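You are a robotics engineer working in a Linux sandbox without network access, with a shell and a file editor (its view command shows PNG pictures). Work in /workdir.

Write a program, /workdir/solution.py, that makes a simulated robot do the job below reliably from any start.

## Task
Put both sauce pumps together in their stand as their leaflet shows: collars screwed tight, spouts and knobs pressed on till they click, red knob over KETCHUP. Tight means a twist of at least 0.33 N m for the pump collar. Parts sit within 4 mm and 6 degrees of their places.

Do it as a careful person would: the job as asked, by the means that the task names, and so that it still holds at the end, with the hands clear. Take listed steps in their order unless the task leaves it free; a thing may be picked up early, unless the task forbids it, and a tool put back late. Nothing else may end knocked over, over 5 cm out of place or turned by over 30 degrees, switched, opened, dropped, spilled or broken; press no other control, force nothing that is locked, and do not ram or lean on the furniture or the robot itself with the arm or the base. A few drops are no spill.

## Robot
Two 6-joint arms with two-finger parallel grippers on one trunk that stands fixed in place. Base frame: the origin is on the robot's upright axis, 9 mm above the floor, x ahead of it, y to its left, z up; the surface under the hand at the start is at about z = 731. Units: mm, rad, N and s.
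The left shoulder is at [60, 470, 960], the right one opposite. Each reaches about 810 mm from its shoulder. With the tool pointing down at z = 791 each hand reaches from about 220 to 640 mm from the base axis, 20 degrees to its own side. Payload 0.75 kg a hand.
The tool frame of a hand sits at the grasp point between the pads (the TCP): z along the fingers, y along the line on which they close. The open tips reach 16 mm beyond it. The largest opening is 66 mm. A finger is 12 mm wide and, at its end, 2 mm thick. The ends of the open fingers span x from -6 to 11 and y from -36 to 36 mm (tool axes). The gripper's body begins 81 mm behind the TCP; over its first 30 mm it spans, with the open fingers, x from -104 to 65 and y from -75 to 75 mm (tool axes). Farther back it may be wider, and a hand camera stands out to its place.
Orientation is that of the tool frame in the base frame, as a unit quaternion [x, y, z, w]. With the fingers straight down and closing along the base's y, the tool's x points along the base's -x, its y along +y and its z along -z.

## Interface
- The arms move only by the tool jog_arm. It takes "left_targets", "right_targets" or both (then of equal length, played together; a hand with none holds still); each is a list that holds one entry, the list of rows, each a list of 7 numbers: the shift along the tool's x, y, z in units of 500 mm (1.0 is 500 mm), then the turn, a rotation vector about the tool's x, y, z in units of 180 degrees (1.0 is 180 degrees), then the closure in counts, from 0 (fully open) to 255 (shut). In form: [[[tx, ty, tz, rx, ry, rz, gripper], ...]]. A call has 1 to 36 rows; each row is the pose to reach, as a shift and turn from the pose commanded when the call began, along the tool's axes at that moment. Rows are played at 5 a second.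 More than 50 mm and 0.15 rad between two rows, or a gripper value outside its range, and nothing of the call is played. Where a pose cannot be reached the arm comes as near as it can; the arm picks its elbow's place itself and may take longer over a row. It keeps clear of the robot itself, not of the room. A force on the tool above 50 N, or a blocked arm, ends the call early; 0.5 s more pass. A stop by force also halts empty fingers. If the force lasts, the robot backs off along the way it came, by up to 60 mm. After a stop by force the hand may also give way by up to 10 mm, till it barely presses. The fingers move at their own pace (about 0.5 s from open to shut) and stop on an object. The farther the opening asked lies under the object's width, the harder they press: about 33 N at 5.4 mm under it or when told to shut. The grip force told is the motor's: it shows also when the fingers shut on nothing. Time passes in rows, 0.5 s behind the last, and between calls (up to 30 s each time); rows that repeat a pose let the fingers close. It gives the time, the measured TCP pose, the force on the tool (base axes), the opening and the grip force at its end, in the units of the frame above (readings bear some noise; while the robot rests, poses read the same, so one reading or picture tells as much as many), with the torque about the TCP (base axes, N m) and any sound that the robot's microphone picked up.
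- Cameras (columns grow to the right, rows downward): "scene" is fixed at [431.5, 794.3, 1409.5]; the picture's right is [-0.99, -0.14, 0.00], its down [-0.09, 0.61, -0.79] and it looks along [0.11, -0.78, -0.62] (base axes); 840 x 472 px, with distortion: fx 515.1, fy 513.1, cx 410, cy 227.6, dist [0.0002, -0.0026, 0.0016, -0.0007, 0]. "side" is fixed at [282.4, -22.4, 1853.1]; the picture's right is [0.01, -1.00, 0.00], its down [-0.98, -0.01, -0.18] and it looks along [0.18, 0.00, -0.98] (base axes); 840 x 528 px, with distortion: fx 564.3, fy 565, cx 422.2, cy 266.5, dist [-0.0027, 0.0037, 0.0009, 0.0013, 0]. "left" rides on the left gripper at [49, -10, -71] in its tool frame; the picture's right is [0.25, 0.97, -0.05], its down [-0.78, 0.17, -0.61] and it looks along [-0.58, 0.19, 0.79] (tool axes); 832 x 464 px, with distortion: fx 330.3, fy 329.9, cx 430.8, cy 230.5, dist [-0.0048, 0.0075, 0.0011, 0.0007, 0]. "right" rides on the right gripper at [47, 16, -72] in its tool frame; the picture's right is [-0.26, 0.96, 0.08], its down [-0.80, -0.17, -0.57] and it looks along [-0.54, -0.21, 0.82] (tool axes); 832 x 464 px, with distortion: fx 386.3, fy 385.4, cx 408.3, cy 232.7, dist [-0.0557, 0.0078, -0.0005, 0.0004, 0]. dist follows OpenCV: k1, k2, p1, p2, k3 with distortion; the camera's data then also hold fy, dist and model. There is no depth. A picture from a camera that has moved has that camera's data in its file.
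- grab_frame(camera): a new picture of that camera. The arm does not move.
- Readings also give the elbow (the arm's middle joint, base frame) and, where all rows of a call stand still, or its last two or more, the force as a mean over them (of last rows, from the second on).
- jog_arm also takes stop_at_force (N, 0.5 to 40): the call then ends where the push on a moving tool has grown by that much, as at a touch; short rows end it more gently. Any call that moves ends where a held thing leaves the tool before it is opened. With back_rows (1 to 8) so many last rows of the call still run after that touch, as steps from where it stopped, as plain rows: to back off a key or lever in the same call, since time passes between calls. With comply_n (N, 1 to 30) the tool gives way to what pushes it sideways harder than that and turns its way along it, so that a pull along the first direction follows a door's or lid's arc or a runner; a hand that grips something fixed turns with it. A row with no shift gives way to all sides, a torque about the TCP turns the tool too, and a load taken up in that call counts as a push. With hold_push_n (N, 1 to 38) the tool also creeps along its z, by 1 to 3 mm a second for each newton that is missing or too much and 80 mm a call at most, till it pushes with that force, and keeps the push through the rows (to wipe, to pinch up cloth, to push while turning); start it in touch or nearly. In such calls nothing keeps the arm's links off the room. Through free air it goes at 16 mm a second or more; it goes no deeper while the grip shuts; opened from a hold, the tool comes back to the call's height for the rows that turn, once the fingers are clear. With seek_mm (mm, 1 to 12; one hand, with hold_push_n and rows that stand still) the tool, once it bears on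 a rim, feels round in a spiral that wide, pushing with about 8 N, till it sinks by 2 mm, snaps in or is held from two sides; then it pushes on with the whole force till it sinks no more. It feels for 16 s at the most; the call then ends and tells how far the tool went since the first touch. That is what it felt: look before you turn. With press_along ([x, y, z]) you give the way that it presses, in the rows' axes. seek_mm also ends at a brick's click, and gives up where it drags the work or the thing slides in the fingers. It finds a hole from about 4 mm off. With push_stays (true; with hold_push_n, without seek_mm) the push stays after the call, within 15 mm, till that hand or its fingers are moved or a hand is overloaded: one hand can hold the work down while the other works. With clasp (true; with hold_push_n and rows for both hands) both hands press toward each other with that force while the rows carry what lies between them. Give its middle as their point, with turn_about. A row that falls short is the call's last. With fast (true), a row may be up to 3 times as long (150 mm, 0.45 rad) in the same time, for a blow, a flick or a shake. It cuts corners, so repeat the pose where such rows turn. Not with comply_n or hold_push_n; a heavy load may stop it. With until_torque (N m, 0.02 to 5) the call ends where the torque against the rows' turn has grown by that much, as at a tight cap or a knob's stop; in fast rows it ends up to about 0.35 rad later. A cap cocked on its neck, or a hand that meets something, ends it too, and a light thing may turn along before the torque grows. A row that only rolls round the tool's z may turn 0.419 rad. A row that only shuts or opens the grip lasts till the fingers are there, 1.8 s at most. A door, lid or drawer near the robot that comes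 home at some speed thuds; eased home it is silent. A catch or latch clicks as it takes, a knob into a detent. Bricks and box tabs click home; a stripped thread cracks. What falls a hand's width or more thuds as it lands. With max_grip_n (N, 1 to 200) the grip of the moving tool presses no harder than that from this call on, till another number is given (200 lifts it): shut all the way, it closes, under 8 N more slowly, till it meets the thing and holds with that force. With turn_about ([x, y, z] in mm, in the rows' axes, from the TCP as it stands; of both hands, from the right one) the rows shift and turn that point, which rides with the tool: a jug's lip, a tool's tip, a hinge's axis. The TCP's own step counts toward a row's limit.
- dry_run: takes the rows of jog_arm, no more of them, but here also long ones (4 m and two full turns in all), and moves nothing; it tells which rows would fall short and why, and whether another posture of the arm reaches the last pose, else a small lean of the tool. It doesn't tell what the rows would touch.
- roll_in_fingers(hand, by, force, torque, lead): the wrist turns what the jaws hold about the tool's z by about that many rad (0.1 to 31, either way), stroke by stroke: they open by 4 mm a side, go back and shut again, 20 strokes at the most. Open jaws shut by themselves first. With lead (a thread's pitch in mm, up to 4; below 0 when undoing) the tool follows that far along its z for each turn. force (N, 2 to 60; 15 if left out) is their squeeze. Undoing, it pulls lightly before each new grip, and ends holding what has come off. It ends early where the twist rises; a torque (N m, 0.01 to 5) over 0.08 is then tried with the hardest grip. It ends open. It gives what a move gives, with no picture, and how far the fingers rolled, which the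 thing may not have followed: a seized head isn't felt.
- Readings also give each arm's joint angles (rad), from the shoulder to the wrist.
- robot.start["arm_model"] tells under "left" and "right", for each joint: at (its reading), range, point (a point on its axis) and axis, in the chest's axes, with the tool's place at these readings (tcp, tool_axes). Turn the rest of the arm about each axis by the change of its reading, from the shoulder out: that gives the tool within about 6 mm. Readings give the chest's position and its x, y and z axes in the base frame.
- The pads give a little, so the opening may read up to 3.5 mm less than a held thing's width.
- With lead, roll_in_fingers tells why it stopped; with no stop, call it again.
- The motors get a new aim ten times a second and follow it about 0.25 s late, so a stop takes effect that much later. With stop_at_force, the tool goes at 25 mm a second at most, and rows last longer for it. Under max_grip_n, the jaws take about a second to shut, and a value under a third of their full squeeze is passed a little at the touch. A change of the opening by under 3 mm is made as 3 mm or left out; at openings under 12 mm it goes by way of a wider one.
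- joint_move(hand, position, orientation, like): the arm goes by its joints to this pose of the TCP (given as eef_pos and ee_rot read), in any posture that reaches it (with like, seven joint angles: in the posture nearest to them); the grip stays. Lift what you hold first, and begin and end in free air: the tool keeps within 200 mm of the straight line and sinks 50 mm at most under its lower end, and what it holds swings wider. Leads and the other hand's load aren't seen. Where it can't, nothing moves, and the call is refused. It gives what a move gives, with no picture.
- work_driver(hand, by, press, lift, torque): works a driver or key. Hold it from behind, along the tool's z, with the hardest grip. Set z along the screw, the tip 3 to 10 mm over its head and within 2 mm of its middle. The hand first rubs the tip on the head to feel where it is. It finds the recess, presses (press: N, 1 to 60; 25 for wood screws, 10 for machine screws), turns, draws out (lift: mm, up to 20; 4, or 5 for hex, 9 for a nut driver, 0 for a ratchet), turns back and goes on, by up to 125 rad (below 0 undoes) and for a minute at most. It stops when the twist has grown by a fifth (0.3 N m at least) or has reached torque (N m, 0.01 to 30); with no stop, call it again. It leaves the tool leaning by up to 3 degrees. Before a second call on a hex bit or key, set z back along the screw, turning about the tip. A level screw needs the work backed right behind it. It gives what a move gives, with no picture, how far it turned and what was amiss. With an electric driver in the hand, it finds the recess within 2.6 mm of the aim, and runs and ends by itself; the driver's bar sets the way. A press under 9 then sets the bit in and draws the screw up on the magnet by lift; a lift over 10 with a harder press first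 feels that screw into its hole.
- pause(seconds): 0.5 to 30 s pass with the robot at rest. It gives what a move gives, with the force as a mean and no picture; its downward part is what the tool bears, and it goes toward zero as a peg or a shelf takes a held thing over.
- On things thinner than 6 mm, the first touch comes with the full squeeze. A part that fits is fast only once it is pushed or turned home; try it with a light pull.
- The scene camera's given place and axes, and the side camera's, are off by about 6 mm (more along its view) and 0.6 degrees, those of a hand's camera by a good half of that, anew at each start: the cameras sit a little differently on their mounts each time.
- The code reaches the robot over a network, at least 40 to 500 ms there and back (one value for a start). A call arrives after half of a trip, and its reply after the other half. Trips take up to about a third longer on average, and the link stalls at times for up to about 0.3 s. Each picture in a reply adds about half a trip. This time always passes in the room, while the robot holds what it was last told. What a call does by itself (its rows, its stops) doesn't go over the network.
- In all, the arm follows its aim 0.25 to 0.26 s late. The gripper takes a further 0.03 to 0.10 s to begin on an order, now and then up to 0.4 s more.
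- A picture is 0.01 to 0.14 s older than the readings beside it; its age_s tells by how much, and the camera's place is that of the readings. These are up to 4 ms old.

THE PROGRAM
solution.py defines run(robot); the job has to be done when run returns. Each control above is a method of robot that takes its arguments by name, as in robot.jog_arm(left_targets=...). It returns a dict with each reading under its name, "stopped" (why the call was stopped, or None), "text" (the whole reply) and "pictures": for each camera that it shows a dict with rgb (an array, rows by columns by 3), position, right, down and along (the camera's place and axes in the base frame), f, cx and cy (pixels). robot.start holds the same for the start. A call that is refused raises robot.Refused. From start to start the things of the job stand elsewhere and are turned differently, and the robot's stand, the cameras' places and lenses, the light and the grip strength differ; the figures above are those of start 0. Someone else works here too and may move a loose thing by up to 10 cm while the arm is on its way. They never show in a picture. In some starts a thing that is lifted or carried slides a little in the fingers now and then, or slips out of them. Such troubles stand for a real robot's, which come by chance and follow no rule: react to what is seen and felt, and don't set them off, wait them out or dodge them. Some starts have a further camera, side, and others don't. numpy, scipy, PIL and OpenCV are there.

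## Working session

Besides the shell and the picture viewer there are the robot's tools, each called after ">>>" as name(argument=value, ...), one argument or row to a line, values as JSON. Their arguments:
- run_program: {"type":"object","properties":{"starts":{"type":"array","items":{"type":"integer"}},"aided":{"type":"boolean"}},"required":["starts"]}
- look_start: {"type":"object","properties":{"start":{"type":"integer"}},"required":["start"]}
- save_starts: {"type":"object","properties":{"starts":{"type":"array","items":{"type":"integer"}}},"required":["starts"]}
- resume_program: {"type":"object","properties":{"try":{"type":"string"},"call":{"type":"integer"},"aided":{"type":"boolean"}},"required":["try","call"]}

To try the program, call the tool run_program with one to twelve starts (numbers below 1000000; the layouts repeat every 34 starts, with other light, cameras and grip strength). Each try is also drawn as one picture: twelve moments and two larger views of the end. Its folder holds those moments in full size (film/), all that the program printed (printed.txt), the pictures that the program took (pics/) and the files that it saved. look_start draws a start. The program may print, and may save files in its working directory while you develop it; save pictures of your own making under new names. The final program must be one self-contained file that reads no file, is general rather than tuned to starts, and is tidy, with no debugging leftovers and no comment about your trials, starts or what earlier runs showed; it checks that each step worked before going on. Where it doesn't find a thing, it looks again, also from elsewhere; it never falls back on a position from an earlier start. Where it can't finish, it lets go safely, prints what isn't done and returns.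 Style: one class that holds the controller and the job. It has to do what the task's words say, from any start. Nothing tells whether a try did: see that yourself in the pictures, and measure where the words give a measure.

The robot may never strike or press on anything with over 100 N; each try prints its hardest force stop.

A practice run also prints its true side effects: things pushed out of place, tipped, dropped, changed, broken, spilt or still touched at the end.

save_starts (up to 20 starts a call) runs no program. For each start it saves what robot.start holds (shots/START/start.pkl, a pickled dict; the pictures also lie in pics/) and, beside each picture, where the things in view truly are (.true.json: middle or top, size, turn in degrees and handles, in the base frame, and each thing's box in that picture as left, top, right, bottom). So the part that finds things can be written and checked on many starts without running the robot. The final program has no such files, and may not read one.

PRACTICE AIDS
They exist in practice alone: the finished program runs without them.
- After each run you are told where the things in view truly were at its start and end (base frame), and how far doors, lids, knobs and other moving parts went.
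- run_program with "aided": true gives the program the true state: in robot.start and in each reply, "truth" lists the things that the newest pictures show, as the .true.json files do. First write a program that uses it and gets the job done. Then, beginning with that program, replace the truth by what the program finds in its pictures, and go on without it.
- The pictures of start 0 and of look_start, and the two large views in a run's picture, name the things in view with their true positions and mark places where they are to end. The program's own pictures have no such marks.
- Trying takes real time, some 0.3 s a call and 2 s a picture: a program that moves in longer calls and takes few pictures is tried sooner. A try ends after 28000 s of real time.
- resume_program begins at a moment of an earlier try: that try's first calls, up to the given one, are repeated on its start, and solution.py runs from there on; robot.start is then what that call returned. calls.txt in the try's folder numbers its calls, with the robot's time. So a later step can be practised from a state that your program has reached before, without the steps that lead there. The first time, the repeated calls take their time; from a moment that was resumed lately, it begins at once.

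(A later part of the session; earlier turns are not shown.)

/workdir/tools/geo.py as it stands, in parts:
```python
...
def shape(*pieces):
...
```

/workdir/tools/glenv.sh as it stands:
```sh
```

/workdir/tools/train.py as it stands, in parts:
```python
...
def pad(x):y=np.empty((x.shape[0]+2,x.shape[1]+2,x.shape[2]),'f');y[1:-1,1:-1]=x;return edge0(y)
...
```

```bash
cd /workdir && . tools/env.sh; n=$(grep "xx check_seat" runs/037_start271/trace.txt | awk '{print $1}' | head -1); ts_ 037_271 $((n-5)) $((n+22)) 150; echo ======; grep -n "put_in" runs/037_start297/trace.txt | awk '{print $2,$5,$6}' | tr '\n' ';'; echo; grep "xx\|!!" runs/037_start297/trace.txt | cut -c1-110 | head -20; n=$(grep "put_in spout" runs/037_start297/trace.txt | awk '{print $1}' | head -1); ts_ 037_297 $n 1036 170 | grep "plan\|pick\|set_down\|find\|nudge\|xx\|seek\|open_to" | head -90
```

```text
545 look R stand 0.79 plu34:0.36
545 refit plunger#34 0.70 [563.2 -81.5 844.4] tilt 7.3 yaw -8.6
545 set_upright [-7. -2.1 -0.5] 0.6956521739130435
546 glide R [563. -78.2 904.7] t22 a38 err [-1.3 -2.9 -1.2] F [-9.7 -7.8 16.6] w 10.4
547 glide R [563. -78.2 904.7] t22 a38 err [-1.4 -2.8 -0.8] F [9.4 6.3 1.1] w 10.4
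548 open_to R 28.93 -> 28.4
548 rise 1 [7. 6.2 5.5]
549 glide R [556.4 -83.8 945.5] t22 a38 err [0. -0.3 -2.1] F [1.4 0.6 -4.3] w 28.4
549 check_seat plunger#34 right
550 look R stand 0.86 plu34:0.81
550 pose_in plunger [2.5 -5.3 0. 5. 3. 1.7] 0.8125
550 xx check_seat RuntimeError('the plunger is not in its place')
550 xx push_home RuntimeError('the plunger is not in its place')
550 recover
550 pose_in plunger [2.5 -5.3 0. 5. 3. 1.7] 0.8125
550 plan plunger#34 arr(1, 4, 4) 6 -> {cost=0.70 arm=right grip=38 spot=None} 
550 pick R plunger#34 38
552 look R stand 0.84 plu34:0.80
553 glide R [554.7 -85.1 924.8] t25 a34 err [-0.4 1. 0.9] F [-0.4 1.2 2.8] w 28.4
554 look R stand 0.85 plu34:0.85
555 glide R [557.5 -83.2 908.8] t25 a33 err [-0.2 -0.6 1. ] F [-0.2 -1. 2.2] w 28.4
556 open_to R 0.00 -> 10.4
557 glide R [557.5 -83.2 943.8] t25 a33 err [0.2 -0.1 -4.4] F [0.5 0.1 -5.3] w 10.4
558 glide R [557.7 -83.3 959.4] t25 a33 err [-0.2 -0. -0.6] F [-1.6 -1.6 -5.3] w 10.4
559 look R stand 0.67 bar30:0.00 plu34:0.08 held [562.3 -81.3 893. ] tilt 4.7 yaw 35.9
559 insert R plunger#-1
563 look R L stand 0.65 lid28:0.07 bar30:0.00 plu34:0.11 held [557.7 -83.7 891.7] tilt 0.2 yaw 39.0
564 glide R [558.3 -84. 948.4] t20 a40 err [-0.2 0.7 -4.3] F [13.7 11. -1. ] w 10.4
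565 glide R [558.3 -84. 948.4] t20 a40 err [-0. 0.1 -1.2] F [3.9 1.7 -3. ] w 10.4
567 look R L stand 0.64 lid28:0.04 bar30:0.00 plu34:0.12 held [557.8 -84.4 881.5] tilt 0.3 yaw 39.7
568 glide R [558.1 -84.2 937.7] t20 a40 err [0.2 0.7 -2.1] F [12.9 10.2 1.6] w 10.4
570 look R L stand 0.71 lid28:0.58 bar30:0.03 plu34:0.13 held [558.1 -83.6 869.8] tilt 0.3 yaw 39.7
570 press R [556. -86.2 909. ] t20 a40 35
571 glide R [556. -86.2 932.6] t20 a40 err [-0.2 -0.2 -7.8] F [13.7 10.7 -0.6] w 10.4
572 glide R [556. -86.2 921.8] t20 a40 err [-0.4 -0.5 -3.8] F [10.8 7.5 -0.1] w 10.4
======
22 pan 0;49 grate 0;82 jar -1;108 jar 1;135 lid -1;194 lid 1;222 barrel -1;250 barrel 1;278 ball -1;301 ball 1;324 spring -1;382 spring 1;409 plunger -1;449 plunger 1;481 collar -1;618 collar 1;728 knob -1;770 knob 1;814 spout -1;
 142  256.4     !! stopped in row 6 (right hand): the held thing left the tool; the commanded pose is now the 
 142  256.4     xx glide RuntimeError('the right arm was stopped in row 6 (right hand): the held thing left th
 142  256.4    xx pick RuntimeError('the right arm was stopped in row 6 (right hand): the held thing left the 
 321  577.5      !! None heard: thud
 363  646.7    xx insert RuntimeError('the spring does not go in')
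 421  755.6       xx hop Refused('it found no way there; nothing moved')
 766 1448.8      !! None heard: snap
 810 1522.5      !! None heard: snap
814 plan spout#32 arr(1, 4, 4) 4 -> {cost=inf arm=left grip=0 spot=None} 
814 plan spout#32 arr(300, 4, 4) 99 -> {cost=inf arm=left grip=0 spot=None}
814 seek spout#32
818 find spout#32 0.65 [536.8 -396.7 744.7] tilt 81.6 yaw -49.4
821 find spout#32 0.73 [538.4 -396.8 741.3] tilt 80.3 yaw -52.7
821 plan spout#32 arr(1, 4, 4) 6 -> {cost=inf arm=left grip=0 spot=None} 
821 plan spout#32 arr(300, 4, 4) 99 -> {cost=inf arm=left grip=0 spot=None}
821 nudge spout#32 ([545.7 -356.9 748.6],[545.7 -356.9 748.6],[545.7 -356.9 748.6],[545.7 -356.9 748.6],[545.7 -356.9 748.6],[545.7 -356.9 748.6]) arr(7, 3)
833 seek spout#32
841 find spout#32 0.59 [536.7 -396.6 743.8] tilt 81.4 yaw -49.3
843 find spout#32 0.67 [537.7 -396.7 741.1] tilt 79.2 yaw -53.8
843 plan spout#32 arr(1, 4, 4) 8 -> {cost=inf arm=left grip=0 spot=None} 
843 plan spout#32 arr(300, 4, 4) 99 -> {cost=inf arm=left grip=0 spot=None}
843 nudge spout#32 ([545.4 -356.9 748.5],[545.4 -356.9 748.5],[545.4 -356.9 748.5],[545.4 -356.9 748.5],[545.4 -356.9 748.5],[545.4 -356.9 748.5]) arr(7, 3)
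856 seek spout#32
864 find spout#32 0.64 [538.8 -396.9 741.7] tilt 81.3 yaw -55.7
866 find spout#32 0.66 [537.8 -396.9 741.2] tilt 79.4 yaw -53.3
866 plan spout#32 arr(1, 4, 4) 10 -> {cost=inf arm=left grip=0 spot=None} 
866 plan spout#32 arr(300, 4, 4) 99 -> {cost=inf arm=left grip=0 spot=None}
866 nudge spout#32 ([545.3 -357.1 748.8],[545.3 -357.1 748.8],[545.3 -357.1 748.8],[545.3 -357.1 748.8],[545.3 -357.1 748.8],[545.3 -357.1 748.8]) arr(7, 3)
879 seek spout#32
887 find spout#32 0.70 [538.8 -396.4 741.9] tilt 82.0 yaw -54.2
889 find spout#32 0.72 [537.5 -396.3 741.6] tilt 79.5 yaw -53.6
889 plan spout#32 arr(1, 4, 4) 12 -> {cost=inf arm=left grip=0 spot=None} 
889 plan spout#32 arr(300, 4, 4) 99 -> {cost=inf arm=left grip=0 spot=None}
889 nudge spout#32 ([545.1 -356.5 749. ],[545.1 -356.5 749. ],[545.1 -356.5 749. ],[545.1 -356.5 749. ],[545.1 -356.5 749. ],[545.1 -356.5 749. ]) arr(7, 3)
902 seek spout#32
909 find spout#32 0.70 [537.8 -396.6 741.6] tilt 80.7 yaw -54.7
910 find spout#32 0.70 [537.1 -396.6 741. ] tilt 78.6 yaw -54.0
910 plan spout#32 arr(1, 4, 4) 14 -> {cost=inf arm=left grip=0 spot=None} 
910 plan spout#32 arr(300, 4, 4) 99 -> {cost=inf arm=left grip=0 spot=None}
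910 nudge spout#32 ([544.8 -356.9 748.8],[544.8 -356.9 748.8],[544.8 -356.9 748.8],[544.8 -356.9 748.8],[544.8 -356.9 748.8],[544.8 -356.9 748.8]) arr(7, 3)
920 seek spout#32
928 find spout#32 0.68 [539.2 -397. 742.2] tilt 82.1 yaw -54.4
930 find spout#32 0.69 [537.8 -396.9 741.6] tilt 80.4 yaw -52.4
930 plan spout#32 arr(1, 4, 4) 16 -> {cost=inf arm=left grip=0 spot=None} 
930 plan spout#32 arr(300, 4, 4) 99 -> {cost=inf arm=left grip=0 spot=None}
930 nudge spout#32 ([545.2 -357. 748.9],[545.2 -357. 748.9],[545.2 -357. 748.9],[545.2 -357. 748.9],[545.2 -357. 748.9],[545.2 -357. 748.9]) arr(7, 3)
944 seek spout#32
951 find spout#32 0.68 [539.4 -396.9 741.6] tilt 81.0 yaw -50.5
953 find spout#32 0.68 [537. -396.6 741.7] tilt 79.9 yaw -54.8
953 plan spout#32 arr(1, 4, 4) 18 -> {cost=inf arm=left grip=0 spot=None} 
953 plan spout#32 arr(300, 4, 4) 99 -> {cost=inf arm=left grip=0 spot=None}
953 nudge spout#32 ([545.3 -356.9 748.8],[545.3 -356.9 748.8],[545.3 -356.9 748.8],[545.3 -356.9 748.8],[545.3 -356.9 748.8],[545.3 -356.9 748.8]) arr(7, 3)
966 seek spout#32
973 find spout#32 0.68 [538.1 -396.8 741.4] tilt 80.3 yaw -51.9
975 find spout#32 0.74 [537.6 -396.7 741.1] tilt 78.9 yaw -53.3
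975 plan spout#32 arr(1, 4, 4) 20 -> {cost=inf arm=left grip=0 spot=None} 
975 plan spout#32 arr(300, 4, 4) 99 -> {cost=inf arm=left grip=0 spot=None}
975 nudge spout#32 ([545.2 -357. 748.9],[545.2 -357. 748.9],[545.2 -357. 748.9],[545.2 -357. 748.9],[545.2 -357. 748.9],[545.2 -357. 748.9]) arr(7, 3)
988 seek spout#32
995 find spout#32 0.66 [539.4 -396.9 741.8] tilt 81.9 yaw -53.3
996 find spout#32 0.67 [538. -396.9 741.2] tilt 79.3 yaw -52.9
996 plan spout#32 arr(1, 4, 4) 22 -> {cost=inf arm=left grip=0 spot=None} 
996 plan spout#32 arr(300, 4, 4) 99 -> {cost=inf arm=left grip=0 spot=None}
996 nudge spout#32 ([545.3 -357.1 748.8],[545.3 -357.1 748.8],[545.3 -357.1 748.8],[545.3 -357.1 748.8],[545.3 -357.1 748.8],[545.3 -357.1 748.8]) arr(7, 3)
1009 seek spout#32
1016 find spout#32 0.64 [535.1 -396.6 743.6] tilt 77.7 yaw -50.6
1018 find spout#32 0.73 [537.4 -396.7 741. ] tilt 78.5 yaw -54.6
1018 plan spout#32 arr(1, 4, 4) 24 -> {cost=inf arm=left grip=0 spot=None} 
1018 plan spout#32 arr(300, 4, 4) 99 -> {cost=inf arm=left grip=0 spot=None}
1018 nudge spout#32 ([545.2 -357. 748.6],[545.2 -357. 748.6],[545.2 -357. 748.6],[545.2 -357. 748.6],[545.2 -357. 748.6],[545.2 -357. 748.6]) arr(7, 3)
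1031 seek spout#32
```

```bash
cd /workdir && . tools/env.sh; python tools/view.py 037_264 486:left zoom=578,-97,885 mode=ol r=30 px=330 cols=2; cp v/a.png v/b1.png; python tools/view.py 037_271 545 zoom=558,-84,895 mode=ol r=30 px=330 cols=2; cp v/a.png v/b2.png; python tools/view.py 037_297 818,821 zoom=545,-357,748 mode=or r=90 px=330 cols=4; python - <<'E'
import cv2,numpy as np
a=np.hstack([cv2.imread('v/b1.png'),cv2.imread('v/b2.png')]);b=cv2.imread('v/a.png')
w=max(a.shape[1],b.shape[1]);p=lambda x:np.pad(x,((0,0),(0,w-x.shape[1]),(0,0)))
cv2.imwrite('v/a.png',np.vstack([p(a),p(b)]))
E
```

```text
(no output)
```

View /workdir/v/a.png

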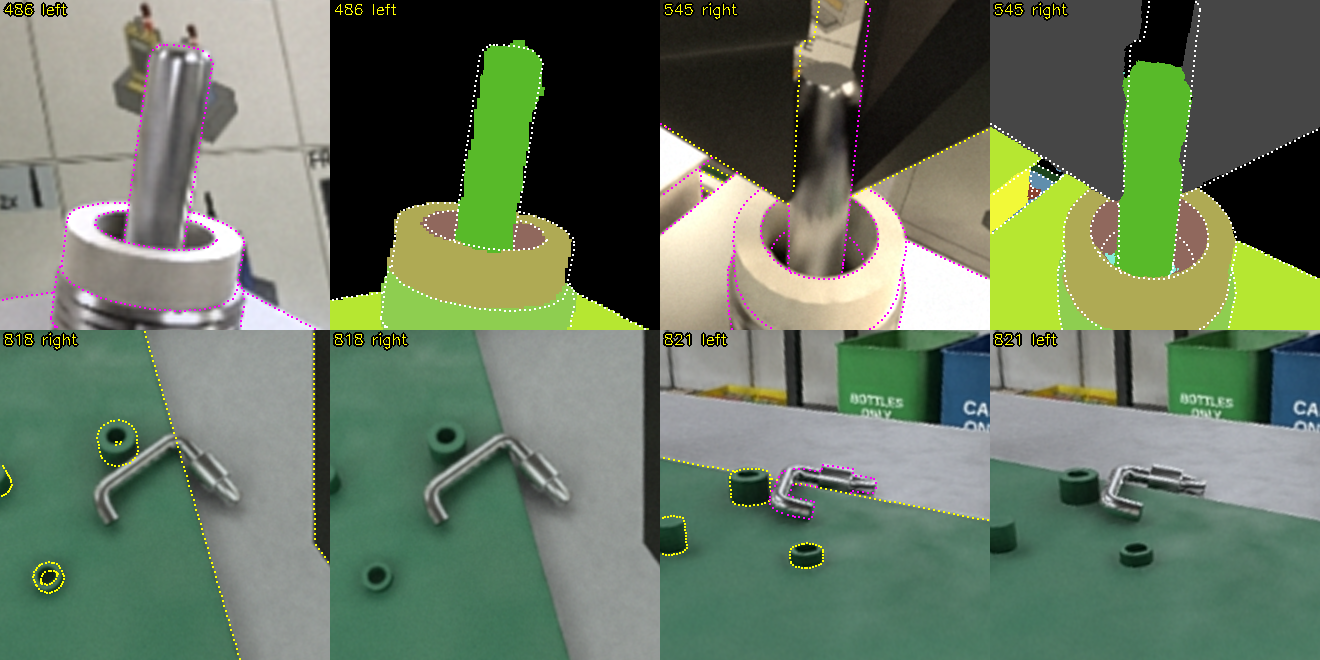

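```bash
cd /workdir && cat code/g_plan.py; cat code/d_parts.py
```

```text
    # --------------------------------------------------------------------------------------------- planning

    def grips_of(self, holds):
        return stretched(holds.tips, self.scale) @ pose(at=-TIPS)

    def crowding(self, tools, jaws, obstacles, lenient=False, shutting=True):
        """The cost of being near to things, at tool poses, on the way there and when the jaws shut."""
        cost = np.zeros(len(tools))
        for back, shut in [(0, 0), (14, 0), (34, 0)] + ([(0, 1)] if shutting else [(20, 0), (27, 0)]):
            for opening in np.unique(jaws[:, shut]):
                i = np.flatnonzero((jaws[:, shut] == opening) & np.isfinite(cost))
                room = self.room(backed(tools[i], back), hand_balls(opening * self.scale), obstacles, 12) + 2 * shut
                nearness = 8 * np.exp(-room.clip(-2, 12) / 2.5) - .06
                cost[i] = np.maximum(cost[i], np.where(room < .5 - 2 * lenient, np.inf, nearness).sum(0))
        return cost

    def strain(self, arm, tools, lift, lenient=False):
        """The cost of tool poses to an arm that must also lift them and draw them back."""
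        cost, i = np.full(len(tools), np.inf), np.flatnonzero(tools[:, 2, 2] < .1)
        i = i[norm(tools[i, :3, 3] - HAND * tools[i, :3, 2] - arm.shoulder) < norm(UPPER_ARM) + FOREARM]
        q, margin = joints(arm.shoulder, tools[i])
        moved, margins = joints(arm.shoulder, np.array([shifted(tools[i], lift * Z), backed(tools[i], 45)]), q)
        margin, bend = np.minimum(margin, margins.min(0)), (np.r_[q[None], moved][..., 4] * np.sign(q[:, 4])).min(0)
        cost[i] = np.where(margin < -.03 * lenient, np.inf, 1.5 * np.exp(-margin.clip(-1) / .06) + 6 * np.exp(-bend.clip(0) / .14)
                           + .15 * (q[:, 3] ** 2 + q[:, 5] ** 2) + 2 * (1 + tools[i, 2, 2]) ** 2)
        return cost

    def holds(self, arm, part, places, grips, jaws, lift, lenient=False):
        """For each place of a part and each grip, the least cost of holding it so, and the tool's pose.

        It costs more to come as the hand did when it missed the part.
        """
        tools = places[:, None, None] @ stretched(part.kind.likes, self.scale) @ grips[:, None]
        shape, tools = tools.shape[:3], tools.reshape(-1, 4, 4)
        cost = self.strain(arm, tools, lift, lenient)
        i = np.flatnonzero(np.isfinite(cost))
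        cost[i] += self.crowding(tools[i], jaws[np.unravel_index(i, shape)[1]], self.obstacles(part), lenient)
        for missed in part.missed:
            cost[i] += 4 * np.exp(-(((tools[i] - missed) * [1, 1, 1, .03]) ** 2).sum((1, 2)))
        best = cost.reshape(shape).argmin(2) + np.arange(0, len(cost), shape[2]).reshape(shape[:2])
        return cost[best], tools[best]

    def spots(self, part, tipped=False):
        """Poses in which a part can be laid down: in the open, a spout also in a holder, at a pinch just as it is held.

        A tipped part is stood on its edge so that it settles right side up.
        """
        kind, mat, obstacles, arm = part.kind, self.pose_of(self.mat), self.obstacles(part), part.parent.arm
        rests = kind.rests[:2 if kind.turns == ROUND or kind.name == "spout" else 1]
        if tipped:
            rests = resting(kind.shape, TIPPED)
        if arm and arm.tries > 3:
            R, balls = (inverse(mat) @ self.pose_of(part))[:3, :3], self.load(arm)
            lowest = (apply(pose(R) @ inverse(part.T), balls[:, :3])[:, 2] - balls[:, 3]).min()
            rests = [pose(R, -(R @ kind.shape.middle) * [1, 1, 0] - lowest / self.scale * Z)]

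        def room(poses, balls, *ignored):
            things = [thing for thing in obstacles if thing[0] not in ("ground", *ignored)]
            return self.room(mat @ stretched(poses, self.scale), np.insert(balls, 3, 0, axis=1), things, rim + 70).min(0)

        points = np.array(list(itertools.product(range(-290, 100, 15), range(-400, 401, 20), [0.])))
        points[:, 2], rim = self.ground(points), min(kind.shape.radius, 65) + 12
        points = points[np.ptp(self.ground(points[:, None] + rim * np.array([X, Y, -X, -Y, 0 * Z])), axis=1) == 0]
        openness = room(pose(at=points), np.outer([10, 60], Z))
        points = points[np.unique([(norm(apply(mat, points)[:, :2] - wish) - 5 * openness).argmin()
                                   for wish in ((340, 0), (380, 260), (380, -260))])]
        poses = (pose(at=points)[:, None] @ turned_round(kind, rests)).reshape(-1, 4, 4)
        poses = poses[(np.ptp(self.ground(apply(poses, kind.cloud)), axis=1) == 0) & (room(poses, kind.cloud) > 15)]
        if kind.name == "spout":
            upright = np.array([pose(about(Z, azimuth * DEG), (x, y, 0)) for x, y, *_ in HOLDERS[3::5]
                                for azimuth in range(0, 360, 30)])
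            poses = np.r_[poses, upright[room(upright, kind.cloud, "mat") > (10 if part is self.wanted else 70)]]
        return mat @ stretched(poses, self.scale)

    def plan(self, part, goals, patience):
        """The cost, arm and grip for taking a part to one of some poses, and the spot where it is laid down first, if any."""
        kind, grips, jaws = part.kind, self.grips_of(part.kind.holds), part.kind.holds.jaws
        own = kind.holds.costs + part.shunned + self.crowding(grips, jaws, [(kind.name, np.eye(4), self.scale)], shutting=False) / 2

        def costs(places, lift, wanted):
            found = np.full((len(places), 2, len(grips)), np.inf)
            for number, arm in enumerate(self.arms):
                i = np.flatnonzero(np.isfinite(np.broadcast_to(wanted, (2, len(grips)))[number]))
                if len(i) and len(places):
                    found[:, number, i] = self.holds(arm, part, places, grips[i], jaws[i], lift)[0]
            return found

        start = costs(self.pose_of(part)[None], 35, own)[0] + own
        end = costs(goals, kind.mouth - kind.drop + 14, own).min(0, initial=np.inf)
        totals, spots = (start + end)[None], []
        if not totals.min() < start.min() + (end + own).min() + patience and np.isfinite(start.min() + end.min()):
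            spots = self.spots(part)
            for wanted in (np.minimum(start, end), own):
                between, onward = costs(spots, 30, wanted), end
                for _ in range(3):
                    via = between + (between + own + onward).min((1, 2), keepdims=True) + patience
                    onward = np.minimum(end, via.min(0, initial=np.inf))
                totals = start + np.r_[end[None], via]
                if totals.min() < 30 + patience:
                    break
        spot, number, grip = np.unravel_index(totals.argmin(), totals.shape)
        return Record(cost=totals.min(), arm=self.arms[number], grip=grip, spot=spots[spot - 1] if spot else None)

# ------------------------------------------------------------------------------------------------ the parts

TABLE_Z, ROUND = -10, 24
COMPASS = about(Z, 2.4 * np.arange(96)) @ about(Y, np.arccos(np.linspace(-.99, .99, 96))) @ Z


def solid(z0, z1, outer=0, inner=-9999, at=(0, 0), half=(0, 0)):
    """What lies between two heights and between two distances from a rectangle."""
    return Record(at=np.array([*at, (z0 + z1) / 2], "f"), half=np.array([*half, (z1 - z0) / 2], "f"),
                  inner=inner, outer=outer)


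def distance_to(body, points):
    def corner(a, b):
        return np.hypot(np.maximum(a, 0), np.maximum(b, 0)) + np.minimum(np.maximum(a, b), 0)

    x, y, z = (np.abs(points[..., k] - body.at[k]) - body.half[k] for k in range(3))
    radius = corner(x, y)
    return corner(np.maximum(radius - body.outer, body.inner - radius), z)


SOLIDS = {
    "stand": [solid(0, 84.2, half=(59.4, 111.8)), solid(0, 11.5, 0, -2.9, (TRAY_X, 0), (31.6, 107)),
              solid(0, 8.1, at=(-32.6, 0), half=(92, 111.8))],
    "mat": [solid(0, height, outer, at=(x, y)) for x, y, outer, _, height in HOLDERS],
    "ground": [solid(-99, -1.5, at=(-19.9, 0), half=(159.9, 410.2)), solid(-999, TABLE_Z - 1.5, half=(999, 999))],
    "leaflets": [solid(0, 315, at=(95, 0), half=(105, 480))],
    "platform": [solid(0, 838, half=(205, 720))],
    "pan": [solid(0, 14, 5, 2.1, half=(21.5, 95)), solid(0, 3, 4, half=(21.5, 95))],
    "grate": [solid(0, 16, 0, -2.5, half=(21.5, 94.5)), solid(8, 16, half=(21.5, 94.5))],
    "jar": [solid(0, 92, 7, 4.4, half=(43, 38)), solid(0, 3, 6, half=(43, 38))],
    "lid": [solid(6, 8.1, half=(52, 47)), solid(0, 6, 0, -2, half=(45.5, 40.5)),
            solid(8, 24.6, 18.9, at=(NECK_X, 0)), solid(8, 22.5, 10.4, at=(SOCKET_X, 0))],
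    "barrel": [solid(0, 85, 13.7), solid(85, 95, 17.5, 12)],
    "ball": [solid(0, 16, 7.5)],
    "spring": [solid(0, 50, 10)],
    "plunger": [solid(0, 13, 10.3), solid(13, 73, 5.9)],
    "collar": [solid(0, 26.5, 24.4)],
    "knob": [solid(0, 15, 13.9), solid(15, 30, 21)],
    "spout": [solid(14.3, 33, 8.5), solid(0, 52, 4.65), solid(47.6, 57, 4.65, at=(-30, 0), half=(26, 0)),
              solid(33.7, 50, 4.65, at=(-62, 0))],
}


def grips(point, width, azimuths=(0,), tilts=range(-170, 181, 10), banks=(0,), beyond=8, lowest=-99, cost=0, play=9):
    """Grips that pinch a part at a point, with the tips so far beyond it but not under a lowest height.

    Each is (pose of the tips in the part, the jaws' gap on the way there and when shut, cost); the angles are in degrees.
    """
    found = []
    for azimuth, tilt, bank in itertools.product(azimuths, tilts, banks):
        T = pose(tool_axes(azimuth * DEG, tilt * DEG, bank * DEG), point) @ pose(at=beyond * Z)
        rise = max(lowest - T[2, 3] + 5 * abs(T[2, 0]), 0)
        for extra, more in ((play, 0), (.6 * play, .8))[:1 + (play > 6)]:
            found.append((shifted(T, rise * Z), (min(width + 2 * extra, WIDE_OPEN), width), cost + more))
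    return found


def edge_grips(x, y, thickness):
    """Grips on both faces of a flat part at a point of its edge."""
    found = grips((np.hypot(x, y), 0, thickness / 2), thickness, (90,), range(-60, 61, 15), (90,), beyond=3, cost=4, play=6)
    return [(pose(about(Z, np.arctan2(y, x))) @ tips, *rest) for tips, *rest in found]


def resting(shape, ups):
    """Poses in which a mesh touches the ground over the origin, each with one of some directions pointing up."""
    return np.array([pose(R, -(R @ shape.middle) * [1, 1, 0] - (shape.V @ R[2]).min() * Z)
                     for R in (aligning(np.array(up, float), Z) for up in ups)])


def visibility(shape, dots):
    """For each direction of the compass, which of some dots on a mesh can be seen from there."""
    found = []
    for way in COMPASS:
        M = pose(aligning(way, -Z), 250 * Z) @ pose(at=-shape.middle)
        points = apply(M, dots)
        found.append(cast([(shape, M)], points / points[:, 2:])[0] > points[:, 2] - .5)
    return np.array(found)


def part_kind(name, host, seat, mouth, drop, turns, ups, holds, pushes=()):
    """What is known of a kind of part.

    It belongs at a seat in its host. On the way down it first meets the assembly at the height of its mouth
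    above that seat, and it is let go at the height of its drop. It looks the same so many times in a turn about
    z, and it can rest with any of the ups pointing up. It is carried with one of the holds and put in with up to its
    force, after which it may stand proud by some mm; a push fit is then pressed home with one of the pushes.
    """
    shape, random = MESHES[name], np.random.default_rng(0)
    likes = pose(about(Z, np.arange(turns) * 2 * np.pi / turns))
    flips = {"ball": np.arange(0, 71, 10), "spring": np.array([0, 180])}.get(name, np.zeros(1))
    likes = (likes[:, None] @ swung(np.eye(4), about(Y, -flips * DEG), shape.middle)).reshape(-1, 4, 4)
    corners = shape.V[shape.F]
    area = norm(np.cross(corners[:, 1] - corners[:, 0], corners[:, 2] - corners[:, 0]))
    share = area / np.bincount(shape.labels, area)[shape.labels] ** .7
    face = np.searchsorted(np.cumsum(share), (np.arange(96) + .5) / 96 * share.sum())
    dots = (corners[face] * random.dirichlet([1, 1, 1], 96)[..., None]).sum(1)
    cloud = (corners[:, None] * random.dirichlet([.4] * 3, (len(corners), 24))[..., None]).sum(2).reshape(-1, 3)
    cloud = cloud[np.unique((cloud / (3 + shape.radius / 6)).round(), True, axis=0)[1]]
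    pieces = np.unique(ALIKE[shape.labels])
    extremes = [V[(V @ COMPASS[::3].T).argmax(0)] for V in (corners[ALIKE[shape.labels] == piece].reshape(-1, 3) for piece in pieces)]
    worth = np.full(256, .3 if name == "stand" else -.15)
    worth[[L.room, L.mat]], worth[[L.robot, BEYOND]], worth[np.isin(ALIKE, ALIKE[shape.labels])] = -1, 0, .6
    holds, pushes = (Record(**dict(zip(("tips", "jaws", "costs"), map(np.array, zip(*rows))))) if rows else None
                     for rows in (holds, pushes))
    return Record(name=name, host=host, seat=np.array(seat, float), mouth=mouth, drop=drop, turns=turns, likes=likes,
                  proud={"plunger": 36, "collar": 15, "knob": 9, "spout": 10}.get(name, 2.6),
                  force={"plunger": 35, "knob": 7, "spout": 7}.get(name, 0),
                  bays=(0,) if name in ("pan", "grate") else (1, -1), rests=resting(shape, ups), shape=shape,
                  worth=worth, pieces=pieces, corners=np.array(extremes), dots=dots, names=shape.labels[face], visible=visibility(shape, dots), cloud=cloud, holds=holds, pushes=pushes)


LEANS, BELOW, AROUND = range(-70, 71, 5), range(115, 246, 5), range(0, 360, 15)
TIPPED = [(*side, rise) for side in ((1, 0), (-1, 0), (0, 1), (0, -1)) for rise in (.85, .5)]
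KINDS = {kind.name: kind for kind in (
    part_kind("pan", "stand", (TRAY_X, 0, 8.2), 3.3, 0, 2, [Z, -Z, X],
              sum((grips((-25.1, y, 10), 2.8, (90, 270), LEANS, lowest=5.5, cost=abs(y) / 15, play=5)
                   for y in (-40, -20, 0, 20, 40)), grips((0, 98.6, 10), 2.8, (0, 180), LEANS, lowest=5.5, cost=6, play=5))
              + sum((grips((0, y, 6), 53, (90, 270), beyond=3, cost=3, play=6) for y in (-30, 0, 30)), [])
              + edge_grips(21, 0, 14)),
    part_kind("grate", "pan", (0, 0, 3.3), 10.7, 5, 2, [Z, -Z, X],
              sum((grips((0, y, 13), 43, (90, 270), LEANS, lowest=8, cost=abs(y) / 10, play=5)
                   + grips((0, y, 6), 43, (90, 270), BELOW, beyond=4, play=5) for y in (-40, -20, 0, 20, 40)), [])
              + grips((20.2, 0, 2), 2.5, (90, 270), BELOW, beyond=2, cost=4, play=5)
              + edge_grips(18, 0, 16)),
    part_kind("jar", "stand", (0, BAY_Y, 8.2), 76, 0, 2, [Z, X, Y],
              grips((48.8, 0, 87), 2.4, (90, 270), LEANS, lowest=80.5, play=6)
              + grips((0, 43.8, 87), 2.4, (0, 180), LEANS, lowest=80.5, play=6)),
    part_kind("lid", "jar", (0, 0, 86.3), 6, 0, 1, [Z],
              grips((NECK_X, 0, 19), 37.4, AROUND, range(-40, 61, 10), beyond=7, lowest=10.5)
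              + sum((grips((x, y, -1.3), 2, (0, 180), BELOW, beyond=3, play=6) for x in (-20, 0, 20) for y in (39.5, -39.5)), [])
              + edge_grips(0, 39, 8) + edge_grips(0, -39, 8) + edge_grips(45, 0, 8) + edge_grips(-46, 0, 8)),
    part_kind("barrel", "lid", (NECK_X, 0, -60.4), 85, 7, ROUND, [Z, (1, 0, .046), -Z],
              grips((0, 0, 90), 35, beyond=9, lowest=81) + grips((0, 0, 90), 35, beyond=2, cost=4)),
    part_kind("ball", "barrel", (0, 0, 6.7), 91, 91, ROUND, [Z],
              sum((grips((x, 0, 8), 16, tilts=(0,), beyond=2.5, cost=4 + x * x, play=4) for x in (0, 2.8, -2.8)),
                  grips((0, 0, 8), 16, tilts=(0,), beyond=5.5))),
    part_kind("spring", "barrel", (0, 0, 8.3), 86.7, 60, ROUND, [Z, X],
              grips((0, 0, 41), 20, beyond=7.5) + grips((0, 0, 41), 20, beyond=2.5, cost=4, play=4)),
    part_kind("plunger", "barrel", (0, 0, 58.4), 36.6, 0, ROUND, [Z, (1, 0, -.075)],
              grips((0, 0, 58), 11.8, beyond=9) + grips((0, 0, 50), 11.8, beyond=5.5, cost=1)
              + grips((0, 0, 7), 20.6, beyond=2.5, cost=4, play=4),
              grips((0, 0, 63), 11.8, beyond=9)),
    part_kind("collar", "lid", (NECK_X, 0, 12.3), 59, 8, ROUND, [Z, X, -Z],
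              grips((0, 0, 15), 48.6, beyond=8)),
    part_kind("knob", "plunger", (0, 0, 60), 13, 2, ROUND, [Z, X, -Z, (.9, 0, .43)],
              grips((0, 0, 21), 42, beyond=8),
              grips((3, 0, 0), 0, tilts=range(10, 61, 10), beyond=0, lowest=31, play=0)),
    part_kind("spout", "lid", (SOCKET_X, 0, 8.2), 14.3, 2, 1, [(.08, 1, -.035), (.08, -1, -.035), Z],
              sum((grips((x, 0, 52.3), 9.3, banks=(90, -90), beyond=3.8, cost=5, play=7) for x in (-20, -40)),
                  grips((0, 0, 26), 17, AROUND, range(-90, 91, 10), beyond=6.5)),
              sum((grips((6.5, 0, 0), 9.3, (azimuth,), (tilt,), beyond=0, lowest=35.7, cost=abs(azimuth) / 3 + 70 / tilt, play=6)
                   for azimuth in range(-20, 21, 5) for tilt in range(20, 81, 10)), [])),
)}
LONG, HIDDEN, HOLLOW = ("pan", "grate"), ("ball", "spring"), ("pan", "grate", "jar", "collar")
STAND = part_kind("stand", "mat", (0, 0, 0), 0, 0, 1, [Z], ())


def nearest_like(kind, W, like, scale=1):
    """Of the poses in which a part looks as at W, the one that is turned most like another."""
    if kind.name == "ball":
        return shifted(like, apply(W - like, kind.shape.middle * scale))
    poses = W @ stretched(kind.likes, scale)
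    W = poses[(poses[:, :3, :3] * like[:3, :3]).sum((1, 2)).argmax()]
    return W @ pose(about(Z, heading(inverse(W) @ like))) if kind.turns == ROUND else W


def turned_round(kind, rests):
    """Some poses of a part, each turned about z by steps until it looks the same again."""
    return np.array([pose(about(Z, azimuth * DEG)) @ rest for rest in rests
                     for azimuth in range(0, 360 // kind.turns if abs(rest[2, 2]) > .99 else 360, 30)])


def distinct(kind, poses, apart, most):
    """The first few of some poses of a part that differ by more than an angle, or by a like shift."""
    found, middle, ball = [], pose(at=kind.dots.mean(0)), kind.name == "ball"
    while len(poses) and len(found) < most:
        found.append(poses[0])
        twins = poses[0] @ kind.likes[:1 if ball else None] @ middle
        turned = np.einsum("aij,bij->ab", poses[:, :3, :3], twins[:, :3, :3]).max(1) < 1 + 2 * np.cos(apart)
        poses = poses[turned & (not ball) | (norm((poses @ middle - twins[0])[:, :3, 3]) > 30 * apart)]
    return np.array(found)


def likeness(kind, poses, views):
    """How well the labels in some views agree with a part at each of some poses in the mat's frame."""
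    total = 0
    for view in views:
        M = inverse(view.camera.T) @ poses
        points = apply(M, kind.dots)
        rows, columns = pixels_at(view, flattened(points))
        found, clear = view.labels[rows, columns], points[..., 2] < view.depth[rows, columns] + 4
        front = clear & kind.visible[((inverse(M)[..., :3, 3] - kind.shape.middle) @ COMPASS.T).argmax(-1)]
        total = (total + (kind.worth[found] * clear).sum(-1) / (clear.sum(-1) + 2)
                 + .6 * (front & (found == kind.names)).sum(-1) / (front.sum(-1) + 1))
    return total


def coverage(kind, poses, views):
    """How well a part at each of some poses covers the hints in some views: pixels on the borders of its labels."""
    total, ways = 0, about(Z, np.arange(12) * np.pi / 6)[:, :2, 0].T.astype("f")
    for view in views:
        points = apply(inverse(view.camera.T) @ poses[:, None], kind.corners).astype("f")
        nearest = points[..., 2].min(2)[:, view.pieces]
        outside = (view.hints @ ways - (flattened(points) @ ways).max(2)[:, view.pieces]).max(2) * nearest
        shows = (nearest > 15) & (nearest < view.depth[pixels_at(view, view.hints)] + 4)
        total = total + (shows / (1 + outside.clip(0) / (1 + kind.shape.radius / 25))).sum(1) / 40
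    return total


def backed(T, by, rise=1):
    """A tool pose drawn back along the fingers and, by the rise, along z, but not along the line on which they close."""
    up = Z - T[..., :3, 1] * T[..., 2, 1:2]
    return shifted(T, unit(rise * up * np.sign(.3 - T[..., 2, 2:3]) - T[..., :3, 2]) * by)
```

```bash
cd /workdir && . tools/env.sh; tr_ 037_297 821 833 150 | grep -v "find\|watch" | head -30; ls runs/037_start297/state_08* | tail -8; cat code/f_move.py
```

```text
821 look L stand 0.81
821 -> True
821 choose spout#-1 -> spout#32
821 pose_in spout [-69.9 44.7 -45.9 -18.4 -382.9 -107.4] 0.7264150943396226
821 plan spout#32 arr(1, 4, 4) 6 -> {cost=inf arm=left grip=0 spot=None} 
821 hindrance spout#32 arr(1, 4, 4) inf
821 plan spout#32 arr(300, 4, 4) 99 -> {cost=inf arm=left grip=0 spot=None}
821 shove spout#32
821 nudge spout#32 ([545.7 -356.9 748.6],[545.7 -356.9 748.6],[545.7 -356.9 748.6],[545.7 -356.9 748.6],[545.7 -356.9 748.6],[545.7 -356.9 748.6]) arr
821 approach R spout#32 [584. -320.6 765.2] t50 a-20 [[0. 0.]]
823 hop R [592.6 -237.9 851.4] t50 a14 err [6.8 1.4 13. ] 
824 travel R [564.9 -316.9 804.6] t50 a-20 err [0.3 0.1 -1.1] 
825 look R stand 0.74 spo32:0.68
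826 glide R [576.4 -319.6 779.8] t52 a-20 err [0.1 0.3 0.9] [-0.3 0.3 0.2] F [-5. -1.2 3.4] Mz 0.08 w 0.0
827 look R stand 0.77 spo32:0.67
828 glide R [584.5 -322. 765.4] t53 a-22 err [0.6 1.9 1.8] [-0. -0.2 0.5] F [-4.5 -0.3 5.6] Mz 0.06 w 0.0
829 glide R [584.5 -322. 765.4] t53 a-22 err [0.9 1.8 1.8] [0.2 -0.3 0.3] F [-0.1 -0.3 3.2] Mz 0.13 w 0.0
830 glide R [584.5 -322. 765.4] t53 a-22 err [0.9 1.8 1.8] [0.2 -0.3 0.3] F [0.3 1.5 3. ] Mz 0.13 w 0.0
831 glide R [584.5 -322. 765.4] t53 a-22 err [0.9 1.8 1.8] [0.2 -0.3 0.3] F [-0.2 0.8 3.2] Mz 0.09 w 0.0
831 -> [584.5 -322. 765.4] t53 a-22
831 push_along R [584.5 -322. 765.4] t53 a-22 [-30.2 -20.6 0. ]
832 glide R [574.5 -328.9 765.4] t53 a-22 err [2.3 8.6 4.8] [-0.1 -0.8 1.4] F [8.7 6.9 -4.7] Mz 0.04 w 0.0
833 glide R [560.1 -314.9 807.4] t53 a-20 err [-0.1 -1.5 -1.8] [-0.2 0.3 -0.4] F [4.3 2.1 -5.1] Mz 0.08 w 0.0
833 -> True
833 -> True
833 seek spout#32
runs/037_start297/state_0814_put_in.pkl
runs/037_start297/state_0814_recover.pkl
runs/037_start297/state_0814_seek.pkl
runs/037_start297/state_0833_seek.pkl
runs/037_start297/state_0856_seek.pkl
runs/037_start297/state_0879_seek.pkl
    # ----------------------------------------------------------------------------------------------- moving

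    def note_pose(self, arm, reading, q):
        arm.reading, arm.q = reading, joints(arm.shoulder, reading, q)[0] if abs(q[4]) > .05 else q

    def listen(self, reply):
        self.clicks += any(sound in reply.get("text", "").partition("heard")[2] for sound in ("click", "snap"))
        return reply

    def note(self, reply):
        for arm in self.arms:
            at, quaternion, angles, arm.width, arm.force, arm.moment = (np.array(reply[f"{arm.hand}_{name}"]) for name in (
                "eef_pos", "ee_rot", "joint angles", "gripper_width", "contact_force", "moment"))
            self.note_pose(arm, pose(Rotation.from_quat(quaternion).as_matrix(), at),
                           np.delete(angles, 2) * np.where([1, 0, 0, 1, 0, 1], -SIDE[arm.hand], 1))
        self.moves += 1
        self.listen(reply)

    def play(self, arm, aims, pushing=False):
        """Sets the fingers, then commands the tool through poses; those of a push may lie out of reach."""
        rows, arm.last_opening = [arm.aim] * (1 + 2 * (arm.opening != arm.last_opening)), arm.opening
        for aim in aims:
            last, step = rows[-1], gap(rows[-1], aim)
            count = int(max(norm(step[:3]) / .14, norm(step[3:]) / 47)) + 1
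            rows += [nudged(last, step * (k + 1) / count) for k in range(count)]
        while len(rows) > 1:
            steps = gap(np.eye(4), inverse(arm.aim) @ np.array(rows[1:37]))
            steps = steps[np.cumsum(norm(steps[:, :3]) > 2.9) == 0]
            targets = np.c_[steps[:, 3:] / 500, steps[:, :3] / np.pi, [round(255 - 255 * arm.opening / WIDE_OPEN)] * len(steps)]
            reply = self.robot.jog_arm(**{f"{arm.hand}_targets": [targets.tolist()]}, max_grip_n=arm.squeeze)
            self.note(reply)
            rows = rows[len(steps):]
            arm.aim = rows[0]
            if reply["stopped"] or "out of reach" in reply["text"] or norm((arm.aim - arm.reading)[:3, 3]) > 80:
                for each in self.arms:
                    each.aim, each.in_step = each.reading, False
                if pushing and not reply["stopped"]:
                    return
                raise RuntimeError(f"the {arm.hand} arm was {reply['stopped'] or 'left short of its aim'}")

    def drive(self, arm, path, push=None):
        """Takes the joints along a path, making up for sag and friction; in touch, with a push (N) at the tips."""
        if not arm.in_step:
            self.hop(arm, arm.q)
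        path = np.array(path) - self.offsets[arm.slot]
        (sag, play), steps, ways = sag_and_play(path), np.diff(np.r_[arm.q[None], path], axis=0), [np.zeros(6)]
        moving = np.abs(steps).sum(0) > LEAST_MOVE
        for step in steps:
            ways.append(np.clip(ways[-1] + 2 * step / LEAST_MOVE, -1, 1) * moving)
        aims = path - sag + ways[1:] * play + arm.trim
        if push is not None:
            aims += [np.r_[np.cross(apply(links(arm.shoulder, q)[3], TIPS), push), push] @ joint_twists(arm.shoulder, q)
                     / STIFFNESS for q, push in zip(path, np.broadcast_to(push, (len(path), 3)))]
        self.play(arm, links(arm.shoulder, np.r_[aims, aims[-1:]])[3], push is not None)
        if push is None and abs(arm.q[4]) > .15:
            free = span(links(arm.shoulder, path[-1])[3], arm.reading, 100) < 4
            arm.trim = np.clip(.85 * arm.trim + .3 * (path[-1] - arm.q) * moving * free, -.25 * DEG, .25 * DEG)

    def reach(self, arm, T, near=None):
        return joints(arm.shoulder, T @ inverse(arm.tool.T), self.angles(arm) if near is None else near)

    def trace(self, arm, tools):
        """The joint angles that take the tool on through a row of poses."""
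        path = [self.angles(arm)]
        for T in tools:
            path.append(self.reach(arm, T, path[-1])[0].clip(JOINT_LOW - .06, JOINT_HIGH + .06))
        if span(links(arm.shoulder, path[-1])[3] @ arm.tool.T, tools[-1]) > 1 + span(tools[0], tools[-1]) / 8:
            raise RuntimeError(f"the {arm.hand} arm does not reach that far")
        return path[1:]

    def glide(self, arm, T, pace=10, push=None):
        """Moves the tool in a straight line, by about so many mm a row; gives the step that is then missing."""
        here = self.pose_of(arm.tool)
        self.drive(arm, self.trace(arm, nudged(here, np.outer(eased(span(here, T) / pace), gap(here, T)))), push)
        return gap(self.pose_of(arm.tool), T)

    def close_in(self, arm, T, within=1., pace=10):
        """Glides and corrects until the tool is within so many mm of the pose; tells whether the way was free."""
        for _ in range(4):
            missing = self.glide(arm, T, pace)
            if norm(missing * [60, 60, 60, 1, 1, .5]) < within:
                return True
            if norm(missing[3:]) > 7:
                break
        return norm(missing[3:]) < 3.5

    def wiggle(self, arm, T):
        """Presses lightly toward a pose while the tool circles, so that a part slips off a rim and into its hole."""
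        angles = np.arange(18) * .8
        circle = np.c_[np.cos(angles), np.sin(angles), 0 * angles] * np.interp(angles, [0, 10, angles[-1]], [1, 3, 0])[:, None]
        self.drive(arm, self.trace(arm, shifted(T, circle)), -Z)

    def open_to(self, arm, opening):
        arm.opening = min(opening, WIDE_OPEN)
        self.play(arm, [])

    def room(self, tools, balls, obstacles, far):
        """For each solid and each tool pose, how far it stays from balls that ride with the tool, up to far."""
        groups = np.pad(balls, ((0, -len(balls) % 16), (0, 0)), "edge").reshape(-1, 16, 4).astype("f")
        centres, found = groups[..., :3].mean(1), [np.full(len(tools), far, "f")]
        reach = (norm(groups[..., :3] - centres[:, None]) + groups[..., 3]).max(1) + far
        for shape, W, size in obstacles:
            M = (inverse(W) @ tools / size).astype("f")
            coarse = apply(M, centres).astype("f")
            for body in SOLIDS[shape]:
                i, j = np.nonzero(distance_to(body, coarse) * size < reach)
                if len(i):
                    points = groups[j, :, :3] @ M[i, :3, :3].swapaxes(1, 2) + M[i, None, :3, 3]
                    found.append(found[0].copy())
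                    np.minimum.at(found[-1], i, (distance_to(body, points) * size - groups[j, :, 3]).min(1))
        return np.array(found)

    def obstacles(self, but=None):
        return [("platform", np.eye(4), 1), ("ground", self.pose_of(self.mat), self.scale)] + [
            (frame.shape, self.pose_of(frame), self.scale) for frame in self.frames
            if frame.shape in SOLIDS and frame.known and frame is not but and not (frame.parent and frame.parent.arm)]

    def clearance(self, part, poses, obstacles, far):
        """How near a part comes to some obstacles at any of some poses, up to far."""
        return self.room(poses, np.insert(part.kind.cloud * self.scale, 3, 0, axis=1), obstacles, far).min()

    def load(self, arm):
        """Balls round a hand and what it holds, in the tool's frame."""
        balls = hand_balls(max(arm.width, arm.opening))
        if arm.held:
            balls = np.r_[balls, np.insert(apply(scaled(arm.held.T, self.scale), arm.held.kind.cloud), 3, 3, axis=1)]
        return balls

    def apart(self, arm, path, others):
        """For each posture of an arm, how far it stays from the other arm in any of its postures."""
        found = []
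        for one, postures in ((arm, path), (arm.other, others)):
            balls = [(0, 0, -5, 40), (0, 40, -70, 55), (0, -40, -70, 55), (40, 0, -90, 42), (-70, 0, -120, 50),
                     (0, 0, -135, 50), (0, 0, -200, 55)]
            if one.held:
                balls.append((*apply(one.held.T, one.held.kind.shape.middle), one.held.kind.shape.radius))
            balls, (_, fore, _, tool) = np.array(balls), links(one.shoulder, np.array(postures))
            found += [np.concatenate([apply(tool, balls[:, :3]), apply(fore, np.outer([60, 150, 230], X))], 1),
                      np.r_[balls[:, 3], 55, 55, 55]]
        own, radii, theirs, their_radii = found
        return (norm(own[:, :, None, None] - theirs) - radii[:, None, None] - their_radii).min((1, 2, 3))

    def routes(self, arm, start, goal):
        """Ways from one posture to another, the plainest first."""
        def raised(q, height):
            tool = links(arm.shoulder, q)[3][:3, 3]
            return q - np.eye(6)[1] * max(height - tool[2], 0) / max(norm(tool - arm.shoulder), 300)

        heights = links(arm.shoulder, np.array([start, goal]))[3][:, 2, 3]
        for height in heights.min() + np.array([0, 30, 60, 100, 140, 190, 250, 320]):
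            yield [start, raised(start, height), raised((start + goal) / 2, height), raised(goal, height), goal]
        for number in range(60):
            via = [raised(q, height + self.random.uniform(20, 200)) + self.random.normal(0, number / 300, 6)
                   for q, height in zip((start, goal), heights)]
            between = arm.parked + self.random.random() * ((via[0] + via[1]) / 2 - arm.parked)
            yield np.clip([start, via[0], between, via[1], goal], JOINT_LOW + [0, 0, .35, 0, 0, 0], JOINT_HIGH)

    def travel(self, arm, goal, other_is_busy=False):
        """Takes an arm to a posture on a way that keeps clear of everything; the other arm makes room unless it is busy."""
        if arm.opening > arm.last_opening:
            wanted, arm.opening = arm.opening, arm.last_opening
            self.get_clear(arm, 10 + (wanted - arm.opening) / 2)
            arm.opening = wanted
        start, balls, obstacles, best = self.angles(arm), self.load(arm), self.obstacles(), (np.inf,)
        if norm(goal - start) < .01:
            return
        for stops in self.routes(arm, start, goal):
            path = joint_line(stops, .018)
            tools = links(arm.shoulder, path)[3]
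            room, way = self.room(tools, balls, obstacles, 30).min(0), np.r_[0, np.cumsum(span(tools[1:], tools[:-1], 100))]
            need = np.minimum(min(room[0], 8) - 2 + .2 * way, min(room[-1], 8) - 2 + .2 * (way[-1] - way)).clip(None, 28)
            lack = ((need - room) / (need.clip(0) + 6)).max(initial=0)
            if room.min() >= min(room[0], room[-1], 5) - 2:
                best = min(best, (way[-1] + 1500 * lack, path, room), key=lambda found: found[0])
            if not lack:
                break
        if not np.isfinite(best[0]):
            raise RuntimeError(f"the {arm.hand} arm finds no free way")
        _, path, room = best
        gaps = self.apart(arm, path, [self.angles(arm.other)])
        if gaps.min() < min(gaps[0] - 3, 15) and goal is not arm.parked:
            if other_is_busy:
                return
            self.park(arm.other)
        changes = np.diff(path, axis=0)
        stretched_wrist = (np.abs(path[1:, 4]) < .2) & (norm(changes[:, 3:]) > .003)
        cuts = np.diff(stretched_wrist) | stretched_wrist[1:] & (norm(np.diff(changes, axis=0)) > .01)
        for leg in np.split(np.arange(len(changes)), np.flatnonzero(cuts) + 1):
            if stretched_wrist[leg[0]]:
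                with contextlib.suppress(self.robot.Refused):
                    self.hop(arm, path[leg[-1] + 1] - self.offsets[arm.slot])
                    continue
            self.cruise(arm, path[leg[0]:leg[-1] + 2], room[leg[0]:leg[-1] + 2])

    def cruise(self, arm, path, room):
        """Drives along a path, slowly at its ends, with a part in hand and where there is little room."""
        tools = links(arm.shoulder, path)[3]
        steps = np.maximum(span(tools[1:], tools[:-1], 335), 200 * np.abs(np.diff(path, axis=0)).max(1)) + 1e-6
        way = np.cumsum(steps) - steps / 2
        pace = np.minimum(5 * np.sqrt(np.minimum(way, steps.sum() - way)), 5 + 1.3 * np.minimum(room[1:], room[:-1]).clip(0))
        rows = np.r_[0, np.cumsum(steps / pace.clip(None, 26 if arm.held else 50))]
        marks = np.linspace(0, rows[-1], int(rows[-1]) + 2)[1:]
        self.drive(arm, np.transpose([np.interp(marks, rows, angles) for angles in path.T]))

    def hop(self, arm, q):
        """An absolute move by the joints: it passes a stretched wrist, and afterward the commanded pose is known exactly."""
        aim = links(arm.shoulder, q - sag_and_play(q)[0])[3]
        like = np.insert(q * np.where([1, 0, 0, 1, 0, 1], -SIDE[arm.hand], 1), 2, 0)
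        self.note(self.robot.joint_move(hand=arm.hand, position=aim[:3, 3].tolist(), like=like.tolist(),
                                        orientation=Rotation.from_matrix(aim[:3, :3]).as_quat().tolist()))
        arm.aim, arm.in_step = aim, span(links(arm.shoulder, q)[3], arm.reading) < 30
        if not arm.in_step:
            raise RuntimeError(f"the {arm.hand} arm was held up")

    def park(self, arm):
        self.travel(arm, arm.parked)

    def make_room(self, arm, postures):
        if self.apart(arm, postures, [self.angles(arm.other)]).min() < 15:
            self.park(arm.other)

    def watch(self, arm, point, others=(), rise=30, nearest=170):
        """Puts an empty hand where its camera sees a point from about so many degrees above, clear of the other's postures."""
        if arm.held:
            return False
        radial, others = np.arctan2(*(point - arm.shoulder)[1::-1]), [*others, self.angles(arm.other)]
        aside, above, distance = (grid.ravel() for grid in np.meshgrid(
            np.arange(-60, 61, 15), np.arange(15, 76, 10), nearest + np.array([0, 40, 90, 160])))
        R = tool_axes(radial + aside * DEG, (52 - above) * DEG)
        eyes = point - R @ arm.mount[:3, 2] * distance[:, None]
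        postures, margin = self.reach(arm, pose(R, eyes - R @ arm.mount[:3, 3]), np.zeros(6))
        cost = np.abs(aside) / 40 + np.abs(above - rise) / 15 + distance / 60 + 99 * (margin < .03)
        arm.opening, tools = WIDE_OPEN, links(arm.shoulder, postures)[3]
        cost += 99 * (self.room(tools, self.load(arm), self.obstacles(), 30).min(0) < 28)
        cost += (99 if len(others) > 1 else 2) * (self.apart(arm, postures, others) < 18)
        ring = point + 14 * np.array([X, Y, -X, -Y, 0 * Z])
        bodies = [(MESHES[shape], scaled(W, size)) for shape, W, size in self.obstacles() if shape in MESHES]
        bodies += [(MESHES["finger"], self.pose_of(finger)) for finger in arm.other.fingers]
        for k in itertools.takewhile(lambda k: cost[k] < min(cost.min() + 9, 60), np.argsort(cost)):
            to_camera = inverse(tools[k] @ arm.mount)
            points = apply(to_camera, ring)
            cost[k] += (cast([(shape, to_camera @ W) for shape, W in bodies], points / points[:, 2:])[0]
                        < points[:, 2] - 30).sum() + self.random.random() / 2 - 9
        if cost.min() > 50:
            return False
        self.travel(arm, postures[cost.argmin()], len(others) > 1)
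        return span(tools[cost.argmin()], self.pose_of(arm.tool)) < 40
```

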